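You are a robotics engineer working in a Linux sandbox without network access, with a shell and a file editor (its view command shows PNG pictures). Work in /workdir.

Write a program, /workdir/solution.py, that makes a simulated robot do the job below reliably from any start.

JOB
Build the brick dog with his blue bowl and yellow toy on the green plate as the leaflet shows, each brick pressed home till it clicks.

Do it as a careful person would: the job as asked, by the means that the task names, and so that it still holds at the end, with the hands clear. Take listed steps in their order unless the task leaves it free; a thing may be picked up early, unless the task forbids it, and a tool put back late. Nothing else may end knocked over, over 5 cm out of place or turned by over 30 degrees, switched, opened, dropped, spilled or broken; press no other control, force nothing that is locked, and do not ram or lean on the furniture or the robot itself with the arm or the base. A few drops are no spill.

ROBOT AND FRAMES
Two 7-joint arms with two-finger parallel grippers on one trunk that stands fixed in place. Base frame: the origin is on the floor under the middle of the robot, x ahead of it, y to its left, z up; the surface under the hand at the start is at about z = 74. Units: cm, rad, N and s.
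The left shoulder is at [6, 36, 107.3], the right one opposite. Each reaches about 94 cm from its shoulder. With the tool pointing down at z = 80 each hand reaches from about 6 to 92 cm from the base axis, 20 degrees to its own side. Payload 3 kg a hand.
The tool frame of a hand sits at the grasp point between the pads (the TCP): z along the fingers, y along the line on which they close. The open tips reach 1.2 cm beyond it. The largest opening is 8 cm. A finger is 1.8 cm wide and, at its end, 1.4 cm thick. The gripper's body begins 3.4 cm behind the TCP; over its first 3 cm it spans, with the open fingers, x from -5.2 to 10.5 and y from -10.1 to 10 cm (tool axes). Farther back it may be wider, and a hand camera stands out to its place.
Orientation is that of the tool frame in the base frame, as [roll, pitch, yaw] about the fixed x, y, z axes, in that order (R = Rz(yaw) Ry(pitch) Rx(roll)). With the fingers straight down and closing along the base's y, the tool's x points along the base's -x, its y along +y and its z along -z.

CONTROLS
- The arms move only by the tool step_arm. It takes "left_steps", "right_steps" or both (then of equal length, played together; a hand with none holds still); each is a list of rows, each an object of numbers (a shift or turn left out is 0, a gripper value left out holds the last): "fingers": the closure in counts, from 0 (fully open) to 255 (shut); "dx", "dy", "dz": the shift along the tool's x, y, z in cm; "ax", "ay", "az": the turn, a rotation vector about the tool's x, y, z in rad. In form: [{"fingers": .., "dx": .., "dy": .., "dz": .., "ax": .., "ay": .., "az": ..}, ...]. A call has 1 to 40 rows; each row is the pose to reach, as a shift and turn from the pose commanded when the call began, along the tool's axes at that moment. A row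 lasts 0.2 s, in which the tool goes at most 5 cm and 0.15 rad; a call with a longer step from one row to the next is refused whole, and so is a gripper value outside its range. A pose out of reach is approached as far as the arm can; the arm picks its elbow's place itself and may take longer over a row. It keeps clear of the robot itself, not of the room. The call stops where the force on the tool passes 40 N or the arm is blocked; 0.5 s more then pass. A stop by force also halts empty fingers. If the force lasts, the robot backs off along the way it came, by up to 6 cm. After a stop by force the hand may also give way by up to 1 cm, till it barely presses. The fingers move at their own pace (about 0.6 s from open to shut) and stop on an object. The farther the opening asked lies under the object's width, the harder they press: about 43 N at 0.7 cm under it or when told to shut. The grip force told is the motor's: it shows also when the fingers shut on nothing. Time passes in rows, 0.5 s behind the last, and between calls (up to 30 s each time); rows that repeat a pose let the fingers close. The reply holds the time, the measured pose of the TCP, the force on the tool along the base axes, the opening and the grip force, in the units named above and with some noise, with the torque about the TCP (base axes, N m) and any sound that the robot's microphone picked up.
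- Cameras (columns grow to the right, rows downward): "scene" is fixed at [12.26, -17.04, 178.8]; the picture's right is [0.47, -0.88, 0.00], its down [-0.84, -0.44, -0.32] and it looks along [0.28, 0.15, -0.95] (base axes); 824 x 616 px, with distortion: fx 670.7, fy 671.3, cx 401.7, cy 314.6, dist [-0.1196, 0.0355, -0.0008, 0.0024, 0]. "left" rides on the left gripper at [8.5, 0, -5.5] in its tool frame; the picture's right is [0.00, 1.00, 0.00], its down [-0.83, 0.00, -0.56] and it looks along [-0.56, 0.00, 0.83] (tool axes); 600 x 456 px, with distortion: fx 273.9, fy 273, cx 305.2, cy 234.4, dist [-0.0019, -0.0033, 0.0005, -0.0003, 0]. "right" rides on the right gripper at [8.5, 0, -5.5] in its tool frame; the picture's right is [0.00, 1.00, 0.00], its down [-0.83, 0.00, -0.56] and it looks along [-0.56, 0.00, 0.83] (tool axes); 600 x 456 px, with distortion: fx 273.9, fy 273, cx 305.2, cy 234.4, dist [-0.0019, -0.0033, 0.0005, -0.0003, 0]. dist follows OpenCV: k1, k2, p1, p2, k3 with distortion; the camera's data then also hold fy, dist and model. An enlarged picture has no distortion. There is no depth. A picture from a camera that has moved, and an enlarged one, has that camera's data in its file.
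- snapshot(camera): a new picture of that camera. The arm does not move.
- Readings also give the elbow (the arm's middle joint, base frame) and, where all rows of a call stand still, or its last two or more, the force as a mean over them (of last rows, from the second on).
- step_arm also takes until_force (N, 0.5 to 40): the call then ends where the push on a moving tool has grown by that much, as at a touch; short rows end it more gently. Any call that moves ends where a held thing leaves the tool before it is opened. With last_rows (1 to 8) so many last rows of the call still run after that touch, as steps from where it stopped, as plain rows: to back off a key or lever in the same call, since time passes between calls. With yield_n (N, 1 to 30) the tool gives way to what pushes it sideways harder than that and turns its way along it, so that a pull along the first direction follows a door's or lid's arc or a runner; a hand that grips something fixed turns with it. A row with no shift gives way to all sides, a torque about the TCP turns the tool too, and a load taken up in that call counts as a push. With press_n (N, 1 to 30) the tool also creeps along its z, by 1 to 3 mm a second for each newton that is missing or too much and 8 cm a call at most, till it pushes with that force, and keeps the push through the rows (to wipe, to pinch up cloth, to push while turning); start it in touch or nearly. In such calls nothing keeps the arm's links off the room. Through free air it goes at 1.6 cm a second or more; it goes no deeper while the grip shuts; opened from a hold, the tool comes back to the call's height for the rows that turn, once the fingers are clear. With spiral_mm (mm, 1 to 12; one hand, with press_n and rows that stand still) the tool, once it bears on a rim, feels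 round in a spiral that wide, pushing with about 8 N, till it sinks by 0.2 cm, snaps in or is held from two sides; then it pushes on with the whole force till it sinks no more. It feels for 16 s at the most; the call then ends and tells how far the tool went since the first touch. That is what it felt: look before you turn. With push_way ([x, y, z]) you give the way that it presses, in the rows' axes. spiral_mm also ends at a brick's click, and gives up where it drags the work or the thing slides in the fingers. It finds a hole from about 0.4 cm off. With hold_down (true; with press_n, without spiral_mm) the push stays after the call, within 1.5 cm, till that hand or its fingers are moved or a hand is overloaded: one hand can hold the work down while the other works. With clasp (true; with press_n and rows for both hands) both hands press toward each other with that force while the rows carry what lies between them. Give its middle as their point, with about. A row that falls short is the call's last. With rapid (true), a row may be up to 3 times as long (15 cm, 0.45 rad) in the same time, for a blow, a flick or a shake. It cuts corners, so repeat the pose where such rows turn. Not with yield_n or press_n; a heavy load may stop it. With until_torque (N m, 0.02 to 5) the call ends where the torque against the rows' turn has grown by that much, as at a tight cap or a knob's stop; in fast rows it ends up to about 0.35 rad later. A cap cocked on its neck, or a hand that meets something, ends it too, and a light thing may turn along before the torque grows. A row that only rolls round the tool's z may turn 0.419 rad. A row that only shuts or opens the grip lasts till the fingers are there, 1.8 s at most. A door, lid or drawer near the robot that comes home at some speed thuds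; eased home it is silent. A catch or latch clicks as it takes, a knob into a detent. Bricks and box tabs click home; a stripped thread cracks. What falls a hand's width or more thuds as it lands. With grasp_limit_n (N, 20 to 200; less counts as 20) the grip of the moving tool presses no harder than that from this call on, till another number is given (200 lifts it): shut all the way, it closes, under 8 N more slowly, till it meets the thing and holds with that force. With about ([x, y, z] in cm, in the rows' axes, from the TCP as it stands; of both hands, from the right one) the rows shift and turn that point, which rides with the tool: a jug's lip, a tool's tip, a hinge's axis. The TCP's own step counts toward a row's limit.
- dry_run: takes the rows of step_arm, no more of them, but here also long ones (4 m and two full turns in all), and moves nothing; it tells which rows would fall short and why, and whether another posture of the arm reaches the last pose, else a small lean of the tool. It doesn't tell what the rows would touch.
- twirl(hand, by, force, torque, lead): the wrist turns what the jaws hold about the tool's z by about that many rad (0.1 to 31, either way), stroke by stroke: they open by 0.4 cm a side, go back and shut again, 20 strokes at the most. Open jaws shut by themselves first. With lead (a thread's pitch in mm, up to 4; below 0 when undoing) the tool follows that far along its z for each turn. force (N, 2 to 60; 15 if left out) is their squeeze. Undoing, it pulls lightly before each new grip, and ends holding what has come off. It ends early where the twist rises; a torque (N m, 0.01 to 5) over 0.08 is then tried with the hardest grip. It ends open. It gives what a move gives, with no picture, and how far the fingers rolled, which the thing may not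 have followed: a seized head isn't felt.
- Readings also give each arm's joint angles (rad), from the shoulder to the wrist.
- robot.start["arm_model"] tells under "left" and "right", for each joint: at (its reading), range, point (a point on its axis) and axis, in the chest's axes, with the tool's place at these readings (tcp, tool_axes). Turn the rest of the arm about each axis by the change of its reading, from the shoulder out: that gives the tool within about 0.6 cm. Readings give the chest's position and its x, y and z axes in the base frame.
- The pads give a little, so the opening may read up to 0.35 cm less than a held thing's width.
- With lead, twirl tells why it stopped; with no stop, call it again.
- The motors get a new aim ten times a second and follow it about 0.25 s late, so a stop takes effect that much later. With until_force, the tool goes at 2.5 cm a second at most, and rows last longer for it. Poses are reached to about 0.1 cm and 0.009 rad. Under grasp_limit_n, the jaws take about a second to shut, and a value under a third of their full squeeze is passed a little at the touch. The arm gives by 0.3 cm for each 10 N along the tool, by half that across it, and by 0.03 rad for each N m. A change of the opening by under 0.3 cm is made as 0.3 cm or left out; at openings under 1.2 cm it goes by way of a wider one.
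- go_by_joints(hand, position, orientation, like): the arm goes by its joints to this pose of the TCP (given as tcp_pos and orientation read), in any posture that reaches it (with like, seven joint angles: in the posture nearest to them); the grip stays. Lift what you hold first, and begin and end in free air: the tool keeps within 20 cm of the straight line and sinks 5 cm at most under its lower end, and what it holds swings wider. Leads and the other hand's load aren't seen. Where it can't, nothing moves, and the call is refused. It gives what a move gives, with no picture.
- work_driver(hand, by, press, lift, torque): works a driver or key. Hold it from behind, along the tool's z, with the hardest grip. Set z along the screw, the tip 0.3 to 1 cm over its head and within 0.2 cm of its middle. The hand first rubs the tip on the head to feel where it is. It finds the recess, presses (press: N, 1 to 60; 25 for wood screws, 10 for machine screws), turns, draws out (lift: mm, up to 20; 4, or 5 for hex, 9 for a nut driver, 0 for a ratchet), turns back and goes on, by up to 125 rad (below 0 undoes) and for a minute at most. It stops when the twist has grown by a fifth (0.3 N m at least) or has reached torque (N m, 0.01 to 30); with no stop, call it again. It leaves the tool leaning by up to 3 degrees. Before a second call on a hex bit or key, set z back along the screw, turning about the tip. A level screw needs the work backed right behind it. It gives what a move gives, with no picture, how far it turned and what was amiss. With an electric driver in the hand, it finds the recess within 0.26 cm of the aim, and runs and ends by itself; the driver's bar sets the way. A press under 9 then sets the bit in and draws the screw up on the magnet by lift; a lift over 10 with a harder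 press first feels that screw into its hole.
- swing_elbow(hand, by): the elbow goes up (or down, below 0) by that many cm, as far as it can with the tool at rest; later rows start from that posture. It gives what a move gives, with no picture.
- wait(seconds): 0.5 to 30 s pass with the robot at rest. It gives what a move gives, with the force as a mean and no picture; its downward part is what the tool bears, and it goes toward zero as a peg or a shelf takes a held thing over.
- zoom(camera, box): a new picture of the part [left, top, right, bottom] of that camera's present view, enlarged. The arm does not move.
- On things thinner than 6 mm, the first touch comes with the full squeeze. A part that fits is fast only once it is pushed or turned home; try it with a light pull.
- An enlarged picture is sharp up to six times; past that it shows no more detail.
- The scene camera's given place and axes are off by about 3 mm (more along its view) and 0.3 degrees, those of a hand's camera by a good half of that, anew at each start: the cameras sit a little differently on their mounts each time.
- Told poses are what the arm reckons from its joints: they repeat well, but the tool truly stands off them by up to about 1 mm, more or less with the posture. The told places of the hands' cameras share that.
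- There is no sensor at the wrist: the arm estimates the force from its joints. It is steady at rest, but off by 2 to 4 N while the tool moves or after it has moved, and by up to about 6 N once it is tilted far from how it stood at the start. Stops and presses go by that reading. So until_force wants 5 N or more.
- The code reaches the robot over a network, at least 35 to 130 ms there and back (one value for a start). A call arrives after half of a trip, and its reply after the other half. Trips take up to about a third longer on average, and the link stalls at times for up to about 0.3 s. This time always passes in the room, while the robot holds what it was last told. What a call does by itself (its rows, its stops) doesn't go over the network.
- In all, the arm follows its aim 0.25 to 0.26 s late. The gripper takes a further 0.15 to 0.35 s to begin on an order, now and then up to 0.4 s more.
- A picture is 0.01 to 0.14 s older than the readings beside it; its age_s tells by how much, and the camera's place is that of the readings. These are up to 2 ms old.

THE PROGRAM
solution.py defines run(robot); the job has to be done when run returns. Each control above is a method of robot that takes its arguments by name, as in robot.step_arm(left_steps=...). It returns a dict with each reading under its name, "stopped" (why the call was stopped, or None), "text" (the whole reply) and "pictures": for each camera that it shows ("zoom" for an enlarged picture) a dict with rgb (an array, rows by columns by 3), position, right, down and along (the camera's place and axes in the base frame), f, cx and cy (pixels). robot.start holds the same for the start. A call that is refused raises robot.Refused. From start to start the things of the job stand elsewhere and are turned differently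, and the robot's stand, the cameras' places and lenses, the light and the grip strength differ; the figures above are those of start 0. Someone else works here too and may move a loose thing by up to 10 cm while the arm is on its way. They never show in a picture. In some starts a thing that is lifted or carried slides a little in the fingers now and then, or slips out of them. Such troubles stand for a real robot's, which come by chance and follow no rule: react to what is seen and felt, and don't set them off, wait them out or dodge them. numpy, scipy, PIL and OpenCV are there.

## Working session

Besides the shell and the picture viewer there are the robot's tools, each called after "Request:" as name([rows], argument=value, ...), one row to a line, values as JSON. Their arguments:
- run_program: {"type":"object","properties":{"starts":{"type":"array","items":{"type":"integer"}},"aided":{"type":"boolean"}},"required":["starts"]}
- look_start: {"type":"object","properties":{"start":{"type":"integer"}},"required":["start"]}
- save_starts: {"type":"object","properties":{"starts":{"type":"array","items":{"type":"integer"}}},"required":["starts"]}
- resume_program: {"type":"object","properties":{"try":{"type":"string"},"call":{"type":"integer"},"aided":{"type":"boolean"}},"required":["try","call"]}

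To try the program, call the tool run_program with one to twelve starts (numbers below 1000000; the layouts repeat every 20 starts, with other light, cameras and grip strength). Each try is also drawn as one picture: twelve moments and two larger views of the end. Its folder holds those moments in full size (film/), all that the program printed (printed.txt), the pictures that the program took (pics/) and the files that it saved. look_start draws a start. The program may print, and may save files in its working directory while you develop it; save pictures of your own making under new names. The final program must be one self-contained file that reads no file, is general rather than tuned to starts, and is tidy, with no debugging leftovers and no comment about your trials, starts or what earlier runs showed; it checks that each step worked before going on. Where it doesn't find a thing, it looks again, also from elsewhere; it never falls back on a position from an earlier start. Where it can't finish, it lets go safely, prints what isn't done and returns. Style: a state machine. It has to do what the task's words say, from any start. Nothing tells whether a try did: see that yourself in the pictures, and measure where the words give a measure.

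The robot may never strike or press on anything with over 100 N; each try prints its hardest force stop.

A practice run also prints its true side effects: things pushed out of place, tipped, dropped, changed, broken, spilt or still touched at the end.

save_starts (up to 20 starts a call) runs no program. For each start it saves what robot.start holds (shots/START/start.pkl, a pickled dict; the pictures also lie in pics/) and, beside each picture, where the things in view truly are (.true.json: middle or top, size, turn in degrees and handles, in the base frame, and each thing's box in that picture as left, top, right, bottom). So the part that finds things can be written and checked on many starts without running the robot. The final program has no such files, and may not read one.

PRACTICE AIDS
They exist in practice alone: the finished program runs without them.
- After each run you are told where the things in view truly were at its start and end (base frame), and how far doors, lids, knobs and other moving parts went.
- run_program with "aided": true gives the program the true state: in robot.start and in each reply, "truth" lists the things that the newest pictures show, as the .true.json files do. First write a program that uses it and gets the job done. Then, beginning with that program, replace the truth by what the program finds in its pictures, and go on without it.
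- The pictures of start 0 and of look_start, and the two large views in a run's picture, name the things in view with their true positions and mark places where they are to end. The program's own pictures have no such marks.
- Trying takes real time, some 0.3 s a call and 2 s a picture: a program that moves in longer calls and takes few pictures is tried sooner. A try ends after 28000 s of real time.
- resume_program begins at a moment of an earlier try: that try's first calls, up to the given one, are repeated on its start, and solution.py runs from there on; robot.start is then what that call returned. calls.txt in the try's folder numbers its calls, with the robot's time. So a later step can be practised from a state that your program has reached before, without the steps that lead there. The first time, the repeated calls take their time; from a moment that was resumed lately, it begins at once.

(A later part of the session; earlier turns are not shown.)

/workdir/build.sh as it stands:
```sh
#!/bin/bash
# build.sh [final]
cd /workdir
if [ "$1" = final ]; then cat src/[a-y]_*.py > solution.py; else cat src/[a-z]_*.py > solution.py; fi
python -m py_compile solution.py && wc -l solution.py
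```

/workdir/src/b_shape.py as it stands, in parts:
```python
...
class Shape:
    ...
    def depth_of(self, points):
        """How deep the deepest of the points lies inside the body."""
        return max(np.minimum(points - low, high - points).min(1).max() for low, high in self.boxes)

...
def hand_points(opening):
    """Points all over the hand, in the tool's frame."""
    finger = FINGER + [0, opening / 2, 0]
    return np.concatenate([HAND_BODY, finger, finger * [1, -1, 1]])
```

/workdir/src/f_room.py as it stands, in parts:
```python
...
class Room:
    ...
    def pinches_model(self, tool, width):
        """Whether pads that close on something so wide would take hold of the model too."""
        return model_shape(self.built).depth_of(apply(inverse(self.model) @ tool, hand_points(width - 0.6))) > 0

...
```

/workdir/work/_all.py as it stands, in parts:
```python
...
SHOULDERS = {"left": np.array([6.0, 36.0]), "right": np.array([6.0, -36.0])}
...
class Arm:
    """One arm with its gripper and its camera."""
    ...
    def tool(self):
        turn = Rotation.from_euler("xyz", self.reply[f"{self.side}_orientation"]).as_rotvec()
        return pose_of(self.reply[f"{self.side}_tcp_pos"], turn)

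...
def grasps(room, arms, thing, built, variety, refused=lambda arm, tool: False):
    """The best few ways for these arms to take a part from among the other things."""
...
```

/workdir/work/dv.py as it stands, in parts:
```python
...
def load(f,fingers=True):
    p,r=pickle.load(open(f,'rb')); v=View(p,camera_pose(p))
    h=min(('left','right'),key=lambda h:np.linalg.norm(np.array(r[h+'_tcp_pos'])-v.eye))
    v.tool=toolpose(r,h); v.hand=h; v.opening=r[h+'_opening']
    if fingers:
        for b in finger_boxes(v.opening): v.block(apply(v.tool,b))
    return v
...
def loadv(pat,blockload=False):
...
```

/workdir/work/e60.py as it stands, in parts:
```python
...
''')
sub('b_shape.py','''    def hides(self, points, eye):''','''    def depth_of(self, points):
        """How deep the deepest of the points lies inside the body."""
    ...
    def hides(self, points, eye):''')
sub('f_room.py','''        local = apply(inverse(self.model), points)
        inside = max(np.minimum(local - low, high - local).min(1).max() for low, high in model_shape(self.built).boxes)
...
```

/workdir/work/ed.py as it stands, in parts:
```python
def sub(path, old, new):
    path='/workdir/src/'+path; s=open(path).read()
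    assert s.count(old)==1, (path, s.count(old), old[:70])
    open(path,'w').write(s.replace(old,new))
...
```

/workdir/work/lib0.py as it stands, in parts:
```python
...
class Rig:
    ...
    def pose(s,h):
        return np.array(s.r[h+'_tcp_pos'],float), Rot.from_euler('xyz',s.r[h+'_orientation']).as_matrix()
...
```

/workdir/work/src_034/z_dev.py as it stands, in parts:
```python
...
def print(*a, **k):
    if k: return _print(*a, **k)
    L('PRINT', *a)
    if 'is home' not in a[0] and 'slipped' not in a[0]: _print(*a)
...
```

```bash
cd /workdir/work && python - <<'E'
from ed import *
sub('f_room.py','hand_points(width - 0.6))) > 0','hand_points(width))) > -0.3')
sub('b_shape.py','''How deep the deepest of the points lies inside the body.''','''How deep the deepest of the points lies inside the body; below 0 where all are outside.''')
from dv import *
v=loadv('034_start54/v092');R=v.room
th=[t for t in R.things if t.kind and t.kind.colour=='orange'][0]
arms=[]
for s in ('left','right'):
    a=Arm.__new__(Arm);a.side=s;a.shoulder=SHOULDERS[s];arms.append(a)
th.score=.9
for g in grasps(R,arms,th,R.built,2)[:4]: print(g.arm.side,round(g.cost,1),g.tool[:3,3],g.load.pose[:3,3],g.load.ready,round(g.load.bite,2))
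E
cat ../src/d_find.py
```

```text
right 17.1 [ 42.857 -28.28   77.669] [-0.944  0.     1.285] False 0.55
right 18.3 [ 42.86  -28.368  77.956] [-0.944  0.     1.585] False 0.55
right 19.1 [ 42.851 -28.132  77.192] [-0.944  0.     0.785] False 0.7
left 19.7 [ 42.819 -27.648  77.631] [-0.456  0.     1.812] False 0.31
# ---------------------------------------------------------------- colours

# Each colour against the table's, in logarithms: red over green, blue over green, brightness. A colour is given
# as it looks in full light, in the shade and with a sheen on it.
COLOURS = {
    "white": [(0.21, -0.13, 0.4), (0.21, -0.13, -0.3)],
    "black": [(0.21, -0.11, -2.3), (0.12, -0.06, -1.4)],
    "beige": [(0.3, -0.38, 0.3), (0.36, -0.52, -0.5)],
    "yellow": [(0.55, -1.4, -0.2), (0.68, -1.75, -1.0), (0.45, -0.9, 0.1)],
    "orange": [(0.95, -1.15, -0.35), (1.25, -1.35, -1.0), (0.7, -0.7, 0.05)],
    "brown": [(0.8, -0.65, -1.1), (0.68, -0.42, -1.9), (0.5, -0.33, -0.85)],
    "red": [(2.05, -0.23, -1.2), (1.4, -0.2, -1.7), (1.2, -0.18, -0.5)],
    "blue": [(-0.7, 0.78, -0.9), (-0.35, 0.8, -1.7), (-0.3, 0.4, -0.4)],
    "green": [(-1.05, -0.95, -1.0), (-0.6, -0.65, -1.8), (-0.35, -0.4, -0.4)],
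}
COLOUR_NAMES = list(COLOURS)
COLOUR_WEIGHTS = np.float32([1.0, 1.0, 0.22])


def colour_distances(tints):
    """For each tint, how far it lies from each of the colours."""
    return np.stack([np.min([np.square((tints - np.float32(look)) * COLOUR_WEIGHTS).sum(-1) for look in looks], 0)
                     for looks in COLOURS.values()], -1) ** 0.5


class Tints:
    """A view's pixels against the table's colour: which show bare table, and the colours of the others."""

    def __init__(self, view, table_tint=None):
        self.view = view
        tone = np.log(view.smooth + 8)
        self.steepness = cv2.morphologyEx(tone, cv2.MORPH_GRADIENT, np.ones((5, 5), np.uint8)).max(-1)
        tints = np.dstack([tone[..., 0] - tone[..., 1], tone[..., 2] - tone[..., 1], tone.mean(-1)])
        red, blue, light = np.moveaxis(tints, -1, 0)
        likely = (view.blocked == 0) & (light > 3.9) & (blue - red > 0.11) & (blue - red < 0.7) & (blue > -0.08)
        if table_tint is not None:
            likely &= np.hypot(red - table_tint[0], blue - table_tint[1]) < 0.1
        if likely.mean() > 0.02:
            table_tint = np.median(tints[likely], 0)
        self.table_tint = (-0.2, 0.08, 4.9) if table_tint is None else table_tint
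        tints -= np.float32(self.table_tint)
        apart = np.hypot(red, blue)
        light -= self._smoothed(light, (apart < 0.07) & (light > -1.2) & (view.blocked == 0))
        self.tints = tints
        shadow = (light < -0.15) & (light > -1.0) & (apart < 0.11 - 0.14 * light)
        self.shady = (light < -0.5) & (light > -1.7) & (apart < 0.3)
        self.bare = ((apart < 0.115) & (light > -1.0) | shadow) & (view.blocked == 0)
        self.filled = cv2.morphologyEx((~self.bare & (view.blocked == 0)).astype(np.uint8), cv2.MORPH_OPEN,
                                       np.ones((3, 3), np.uint8)) > 0
        self.labels = np.full(view.blocked.shape, -1, np.int8)
        self.labels[self.filled] = colour_distances(tints[self.filled]).argmin(-1)

    @staticmethod
    def _smoothed(values, known):
        small = [cv2.resize(np.float32(layer), None, fx=0.125, fy=0.125, interpolation=cv2.INTER_AREA)
                 for layer in (values * known, known)]
        total, weight = (cv2.GaussianBlur(layer, (0, 0), 3) + 0.02 * cv2.GaussianBlur(layer, (0, 0), 12)
                         for layer in small)
        return cv2.resize(total / (weight + 1e-4), values.shape[::-1])

    def of(self, colour):
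        return self.labels == COLOUR_NAMES.index(colour)

    def blobs(self, wanted, least=1.5):
        """The thick patches of so many cm^2 within a mask that are no bare table, each with its pixels to a cm."""
        size = int(0.5 * self.view.scale_at(self.view.on_level(self.view.size / 2, TABLE + 1))) | 1
        joined = cv2.morphologyEx(np.uint8(self.filled & wanted), cv2.MORPH_CLOSE, np.ones((size, size), np.uint8))
        for rough, scale in self._patches(joined * wanted, least):
            for patch, scale in self._patches(thick_part(filled_in(rough), 0.4 * least ** 0.5 * scale + 0.5), least):
                if self.sharpness(patch) > 0.3 and self.of("green")[patch].mean() < 0.5:
                    yield patch, scale

    def _patches(self, mask, least):
        count, labels, stats, middles = cv2.connectedComponentsWithStats(np.uint8(mask), connectivity=4)
        for index in range(1, count):
            scale = self.view.scale_at(self.view.on_level(middles[index], TABLE + 1))
            if stats[index, cv2.CC_STAT_AREA] > least * scale ** 2:
                yield labels == index, scale

    def sharpness(self, patch):
        """How abruptly the patch ends. Glare on the table fades out, a part does not."""
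        rim = patch & (cv2.erode(np.uint8(patch), np.ones((3, 3), np.uint8)) == 0)
        rim &= cv2.dilate(self.view.blocked, np.ones((7, 7), np.uint8)) == 0
        return np.percentile(self.steepness[rim], 80) if rim.any() else 0.0

    def colour_cost(self, colour, mask):
        """How far the mask is from showing that colour. Glare whitens any part, so it takes more to pass as white."""
        misses = colour_distances(self.tints[mask])
        index = COLOUR_NAMES.index(colour)
        return float(np.percentile(misses[:, index] - 0.7 * misses.min(1), 70 if colour == "white" else 35))


def filled_in(mask):
    contours, _ = cv2.findContours(mask.astype(np.uint8), cv2.RETR_EXTERNAL, cv2.CHAIN_APPROX_SIMPLE)
    return cv2.drawContours(np.zeros(mask.shape, np.uint8), contours, -1, 1, cv2.FILLED) > 0


def thick_part(mask, radius):
    """The mask without what is too thin for a disc of that radius."""
    core = distance_transform_edt(np.pad(mask, 1))[1:-1, 1:-1] > radius
    return mask & (distance_transform_edt(~core) < 2 * radius) if core.any() else core


def pixels_of(mask):
    return np.argwhere(mask)[:, ::-1].astype(float)


def hull_of(mask):
    return cv2.convexHull(cv2.findNonZero(np.uint8(mask)))[:, 0].astype(float)


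# ---------------------------------------------------------------- loose parts

GRID = 0.1
# The scores from which a part counts as recognised, as surely so, and as surely so even though it lies tilted.
LIKELY, SURE, CERTAIN = 0.5, 0.62, 0.7


class Thing:
    """Something that lies about: a part of a known kind, or, with no kind, a lump to keep clear of."""

    def __init__(self, kind, pose, outline, score=0.0):
        self.kind, self.pose, self.outline, self.score = kind, pose, outline, score
        self.inspected = False

    @property
    def centre(self):
        return (self.outline.min(0) + self.outline.max(0)) / 2

    @property
    def upright(self):
        """Whether it is a part that stands on the table with its studs up."""
        return self.kind is not None and self.pose[2, 2] > 0.997 and self.pose[2, 3] < TABLE + 0.45

    @property
    def placed(self):
        """Whether its pose is known well enough to reach for it."""
        return self.kind is not None and self.score > (LIKELY if self.upright else CERTAIN)


def part_at(kind, pose, score=1.0):
    return Thing(kind, pose, apply(pose, part_shape(kind).outline), score)


def rests_of(kind, step=np.pi / 2):
    """The part's tilts about each of its axes in such steps, upright first, each set on the level through the origin."""
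    angles = np.arange(step, np.pi - 0.01, step)
    turns = [pose_of(), pose_of(turn=(np.pi, 0, 0))] + [pose_of(turn=(angle, 0, 0)) for angle in angles]
    if kind.along != kind.across:
        turns += [pose_of(turn=(0, angle, 0)) for angle in angles]
    turns += [pose_of(turn=(np.pi / 2, 0, 0)) @ flat_pose(0, 0, 0, angle)
              for angle in angles[angles < (np.pi / 4 if kind.along == kind.across else np.pi / 2 - 0.01)]]
    for turn in turns:
        points = apply(turn, np.r_[part_shape(kind).outline, [[0, 0, 0]]])
        low, high = points.min(0), points.max(0)
        yield shifted(turn, (-(low[0] + high[0]) / 2, -(low[1] + high[1]) / 2, -low[2]))


def doubled(ways):
    """Directions with their angles doubled, so that opposite ones agree, and their lengths squared."""
    return np.stack([ways[..., 0] ** 2 - ways[..., 1] ** 2, 2 * ways[..., 0] * ways[..., 1]], -1)


def shares_of(places):
    """Weights under which edges that are seen end-on or behind each other count no more than their length."""
    return 1 / KDTree(places).query_ball_point(places, 0.11, return_length=True)


def edge_field(view, mask, level):
    """The edges round the mask as if they lay on a level plane: a grid of their directions, and its first corner."""
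    foot = view.on_level(hull_of(mask), level)[:, :2]
    origin = foot.min(0) - 1.5
    cells = np.moveaxis(np.indices(np.int32(np.minimum(np.ptp(foot, axis=0) + 3, 30) / GRID)), 0, -1)
    pixels = view.project(np.dstack([origin + cells * GRID, np.full(cells.shape[:2], level)]))
    blur = 0.5 * GRID * view.scale_at(np.r_[foot.mean(0), level])
    tone = np.log(view.sample(cv2.GaussianBlur(view.smooth, (0, 0), blur), pixels) + 25)
    field = doubled(np.stack(np.gradient(tone, axis=(0, 1)), -1)).mean(2)
    near = cv2.dilate(view.sample(np.uint8(mask), pixels), np.ones((7, 7), np.uint8)) * view.shows(pixels)
    return np.float32(field / (np.linalg.norm(field, axis=-1, keepdims=True) + 0.03 ** 2) * near[..., None]), origin


def sweep(view, mask, kind, rest, floor=TABLE):
    """Slides the part over the mask in every turn. Gives how well its edges meet those seen at best, and its pose."""
    shape = part_shape(kind)
    level = floor + apply(rest, shape.outline)[:, 2].max() - 0.2
    if level > view.eye[2] - 3:
        return 0.0, None
    field, origin = edge_field(view, mask, level)
    middle = origin + np.array(field.shape[:2]) * GRID / 2
    period = 2 * np.pi if abs(rest[2, 2]) < 0.999 else np.pi / 2 if kind.along == kind.across else np.pi
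    best, best_pose = 0.1, None
    for yaw in np.arange(0, period, 0.4 / np.linalg.norm(size_of(kind))):
        pose = flat_pose(*middle, floor, yaw) @ rest
        seen = ~shape.hides(shape.points, apply(inverse(pose), view.eye))
        places, ahead = (view.on_level(view.project(apply(pose, points[seen])), level)[:, :2]
                         for points in (shape.points, shape.points + 0.01 * shape.tangents))
        ways = (ahead - places) / np.maximum(np.linalg.norm(ahead - places, axis=1, keepdims=True), 1e-9)
        cells = np.int32(np.round((places - places.min(0)) / GRID))
        if (cells.max(0) < field.shape[:2]).all():
            template = np.zeros((*(cells.max(0) + 1), 2), np.float32)
            shares = shares_of(places)
            np.add.at(template, tuple(cells.T), -doubled(ways) * shares[:, None] / (shares.sum() + 15))
            _, match, _, corner = cv2.minMaxLoc(cv2.matchTemplate(field, template, cv2.TM_CCORR))
            if match > best:
                best, best_pose = match, shifted(pose, (*(origin + np.array(corner[::-1]) * GRID - places.min(0)), 0))
    return best, best_pose


def appraise(tints, mask, kind, pose, whole=True):
    """The part in that pose, with a score for its edges, its colour and how much of the mask it covers."""
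    view, part = tints.view, part_at(kind, pose, 0.0)
    edges = Edges(view, part_shape(kind), pose)
    own = (view.silhouette(part.outline) > 0) & (view.blocked == 0)
    colours = [colour for colour in COLOURS if colour == kind.colour or tints.of(colour)[own].sum() > 0.3 * own.sum()]
    if whole or not any(other.colour in colours and other.along > kind.along for other in KINDS):
        shown = view.shows(view.project(part.outline)).mean() > 0.6
    else:
        shown = view.shows(view.project(part.outline[:, None] + 0.7 * circle(4))).mean() > 0.97
    if len(edges.points) > 20 and shown:
        around = view.silhouette(part.outline, int(PITCH * edges.scale)) > 0
        agreement, shares = edges.agreement(pose), shares_of(edges.project(pose)[0] / edges.scale)
        if 0.2 < edges.is_detail.mean() < 1:
            plain = min(np.average(agreement, weights=shares * ~edges.is_detail),
                        np.average(agreement, weights=shares * edges.is_detail) + 0.2)
        else:
            plain = np.average(agreement, weights=shares) - 0.1
        alike = sum((mask & ~own & tints.of(colour) & ~tints.shady).sum() for colour in colours)
        spill = (1 if whole else 3) * alike + 0.3 * (mask & around & ~own).sum()
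        covered = (own.sum() - 0.5 * (own & ~mask).sum()) / (own.sum() + spill)
        part.score = 0.7 * plain * min(1, 0.4 + 0.75 * edges.uncovered) + 0.3 * covered - tints.colour_cost(kind.colour, own)
    return part


def best_of(parts, least):
    return max((part for part in parts if part.score > least), key=lambda part: part.score, default=None)


def flipped(kind, pose):
    """The part in the same place with its studs the other way."""
    return pose @ pose_of((0, 0, kind.height), (np.pi, 0, 0))


def candidates(tints, mask):
    """The kinds whose colours the mask shows, each with the mask and, if much smaller, with its piece in that colour."""
    scale = tints.view.scale_at(tints.view.on_level(hull_of(mask).mean(0), TABLE + 1))
    alike = np.zeros((*mask.shape, len(COLOURS)), bool)
    alike[mask] = colour_distances(tints.tints[mask]) < 0.3
    for kind in KINDS:
        own, studs = alike[..., COLOUR_NAMES.index(kind.colour)], kind.along * kind.across
        if own.sum() > 0.25 * studs * scale ** 2:
            yield kind, mask
            piece = filled_in(largest_patch(own))
            if 2 * studs * scale ** 2 < piece.sum() < 0.7 * mask.sum():
                yield kind, piece


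def recognise(tints, mask, whole):
    """The part on the table that best explains the mask or a piece of it, or None. Unless whole, the mask is cut off."""
    view, parts, regions = tints.view, [], list(candidates(tints, mask))
    for rests in (slice(0, 1), slice(1, None)):
        for kind, region, rest in ((kind, region, rest) for kind, region in regions for rest in list(rests_of(kind))[rests]):
            _, guess = sweep(view, region, kind, rest)
            for pose in [] if guess is None else [guess] if abs(guess[2, 2]) > 0.5 else [guess, flipped(kind, guess)]:
                upward = np.abs(pose[2, :3])
                fit = fit_edges([view], part_shape(kind), pose, np.r_[0.4 - 0.3 * upward, 0.004 + 0.15 * upward], 0.15)
                if abs(fit.pose[2, 3] - pose[2, 3]) < 0.5:
                    parts.append(appraise(tints, mask, kind, fit.pose, whole))
                    parts[-1].score -= 0.04 * (not parts[-1].upright)
        if best_of(parts, 0.8) or not whole:
            break
    return best_of(parts, LIKELY if whole else CERTAIN)


def near_misses(kind, pose):
    """Poses that the edges of a part in this one are easily mistaken for."""
    middle = pose_of((0, 0, kind.height / 2))
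    turned = [pose @ middle @ pose_of(turn=turn) @ inverse(middle) for turn in np.r_[0.4 * np.eye(3), -0.4 * np.eye(3)]]
    return [flipped(kind, pose), *turned, *(pose @ pose_of((shift, 0, 0)) for shift in (-PITCH, PITCH) if kind.along > 2)]


def recognise_fallen(tints, mask, kind, floors, guesses, doubt):
    """The part of that kind that best explains the mask, lying anyhow at about one of these heights or as guessed.

    doubt gives what is to be taken off the score of a part for the place that it is in.
    """
    def fitted(pose):
        for reach in (0.25, 0.1):
            pose = fit_edges([tints.view], part_shape(kind), pose, np.repeat((0.6, 0.2), 3), reach).pose
        part = appraise(tints, mask, kind, pose)
        part.score -= doubt(part)
        return part

    swept = [sweep(tints.view, mask, kind, rest, floor) for floor in floors for rest in rests_of(kind, np.pi / 10)]
    swept = [pose for _, pose in sorted(swept, key=lambda guess: -guess[0])[:12] if pose is not None]
    parts, tried = [fitted(pose) for pose in (*guesses, *swept, *(flipped(kind, pose) for pose in swept))], []
    for _ in range(5):
        fresh = [part for part in parts if all(np.abs(offset(part.pose, pose)).max() > 0.15 for pose in tried)]
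        if not best_of(fresh, 0.25) or best_of(parts, 0.85):
            break
        tried.append(best_of(fresh, 0.25).pose)
        parts += [fitted(pose) for pose in near_misses(kind, tried[-1])]
    return best_of(parts, LIKELY)


def lump_of(view, mask):
    """Room enough for whatever the mask shows, if it is no higher than a brick."""
    foot = view.on_level(hull_of(mask), TABLE + 0.6)[:, :2]
    outline = np.concatenate([np.c_[foot, np.full(len(foot), z)] for z in (TABLE, TABLE + BRICK + STUD_HEIGHT)])
    return Thing(None, flat_pose(*foot.mean(0), TABLE, 0), outline)


# ---------------------------------------------------------------- the table and the leaflet

class Plan:
    """What the views show of the table's top, on a grid in the base frame."""

    CELL, ORIGIN, SIZE = 0.25, np.array([10.0, -105.0]), (440, 800)

    def __init__(self, all_tints):
        cells = np.dstack(np.meshgrid(*(np.arange(n) for n in self.SIZE), indexing="ij"))
        self.places = np.dstack([self.ORIGIN + cells * self.CELL, np.full(self.SIZE, TABLE)])
        self.bare, self.white = np.zeros(self.SIZE, bool), np.zeros(self.SIZE, bool)
        for tints in all_tints:
            pixels = tints.view.project(self.places)
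            seen = tints.view.shows(pixels)
            self.bare |= seen & (tints.view.sample(np.float32(tints.bare), pixels) > 0.5)
            self.white |= seen & (tints.view.sample(np.float32(tints.of("white")), pixels) > 0.5)
        self.bare = largest_patch(cv2.morphologyEx(np.uint8(self.bare), cv2.MORPH_OPEN, np.ones((5, 5), np.uint8)))

    def table(self):
        """The outline of the table."""
        return cv2.convexHull(np.float32(self.places[self.bare][:, :2]))[:, 0]

    def leaflet(self):
        """The pose of the middle of the leaflet's lower edge, with x pointing behind it, or None."""
        inside = np.zeros(self.SIZE, np.uint8)
        cv2.fillConvexPoly(inside, np.int32((self.table() - self.ORIGIN) / self.CELL)[:, ::-1], 1)
        inside = cv2.erode(inside, np.ones((21, 21), np.uint8)) > 0
        paper = largest_patch(self.white & ~self.bare & inside)
        rim = self.places[paper & (cv2.dilate(np.uint8(self.bare), np.ones((3, 3), np.uint8)) > 0)][:, :2]
        if len(rim) < 60:
            return None
        best = (0,)
        for yaw in np.radians(np.arange(-55, 55, 0.5)):
            depth = rim @ [np.cos(yaw), np.sin(yaw)]
            counts = np.convolve(np.bincount(np.int32((depth - depth.min()) / 0.25)), np.ones(3), "same")
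            best = max(best, (counts.max(), yaw, depth.min() + (counts.argmax() + 0.5) * 0.25))
        _, yaw, depth = best
        back, side = np.array([np.cos(yaw), np.sin(yaw)]), np.array([-np.sin(yaw), np.cos(yaw)])
        along = rim[np.abs(rim @ back - depth) < 0.8] @ side
        if np.ptp(along) < 25:
            return None
        return flat_pose(*(back * (depth - 0.6) + side * (along.min() + along.max()) / 2), TABLE, yaw)


def largest_patch(mask):
    count, labels, stats, _ = cv2.connectedComponentsWithStats(np.uint8(mask))
    return labels == 1 + stats[1:, cv2.CC_STAT_AREA].argmax() if count > 1 else np.zeros(mask.shape, bool)


LEAFLET_SLOPE = 26.6 / 13.2
LEAFLET = np.array([[x, y, z] for x, z in ((0, 0), (13.2, 26.6), (19.5, 26.6), (19.5, 0)) for y in (-21.2, 21.2)])
```

```bash
cd /workdir && ./build.sh && grep -n "^DROPS\|^STOP_AT" solution.py && cp -r src work/src_035
```

```text
2399 solution.py
2298:STOP_AT = 99
2299:DROPS = 0.0
```

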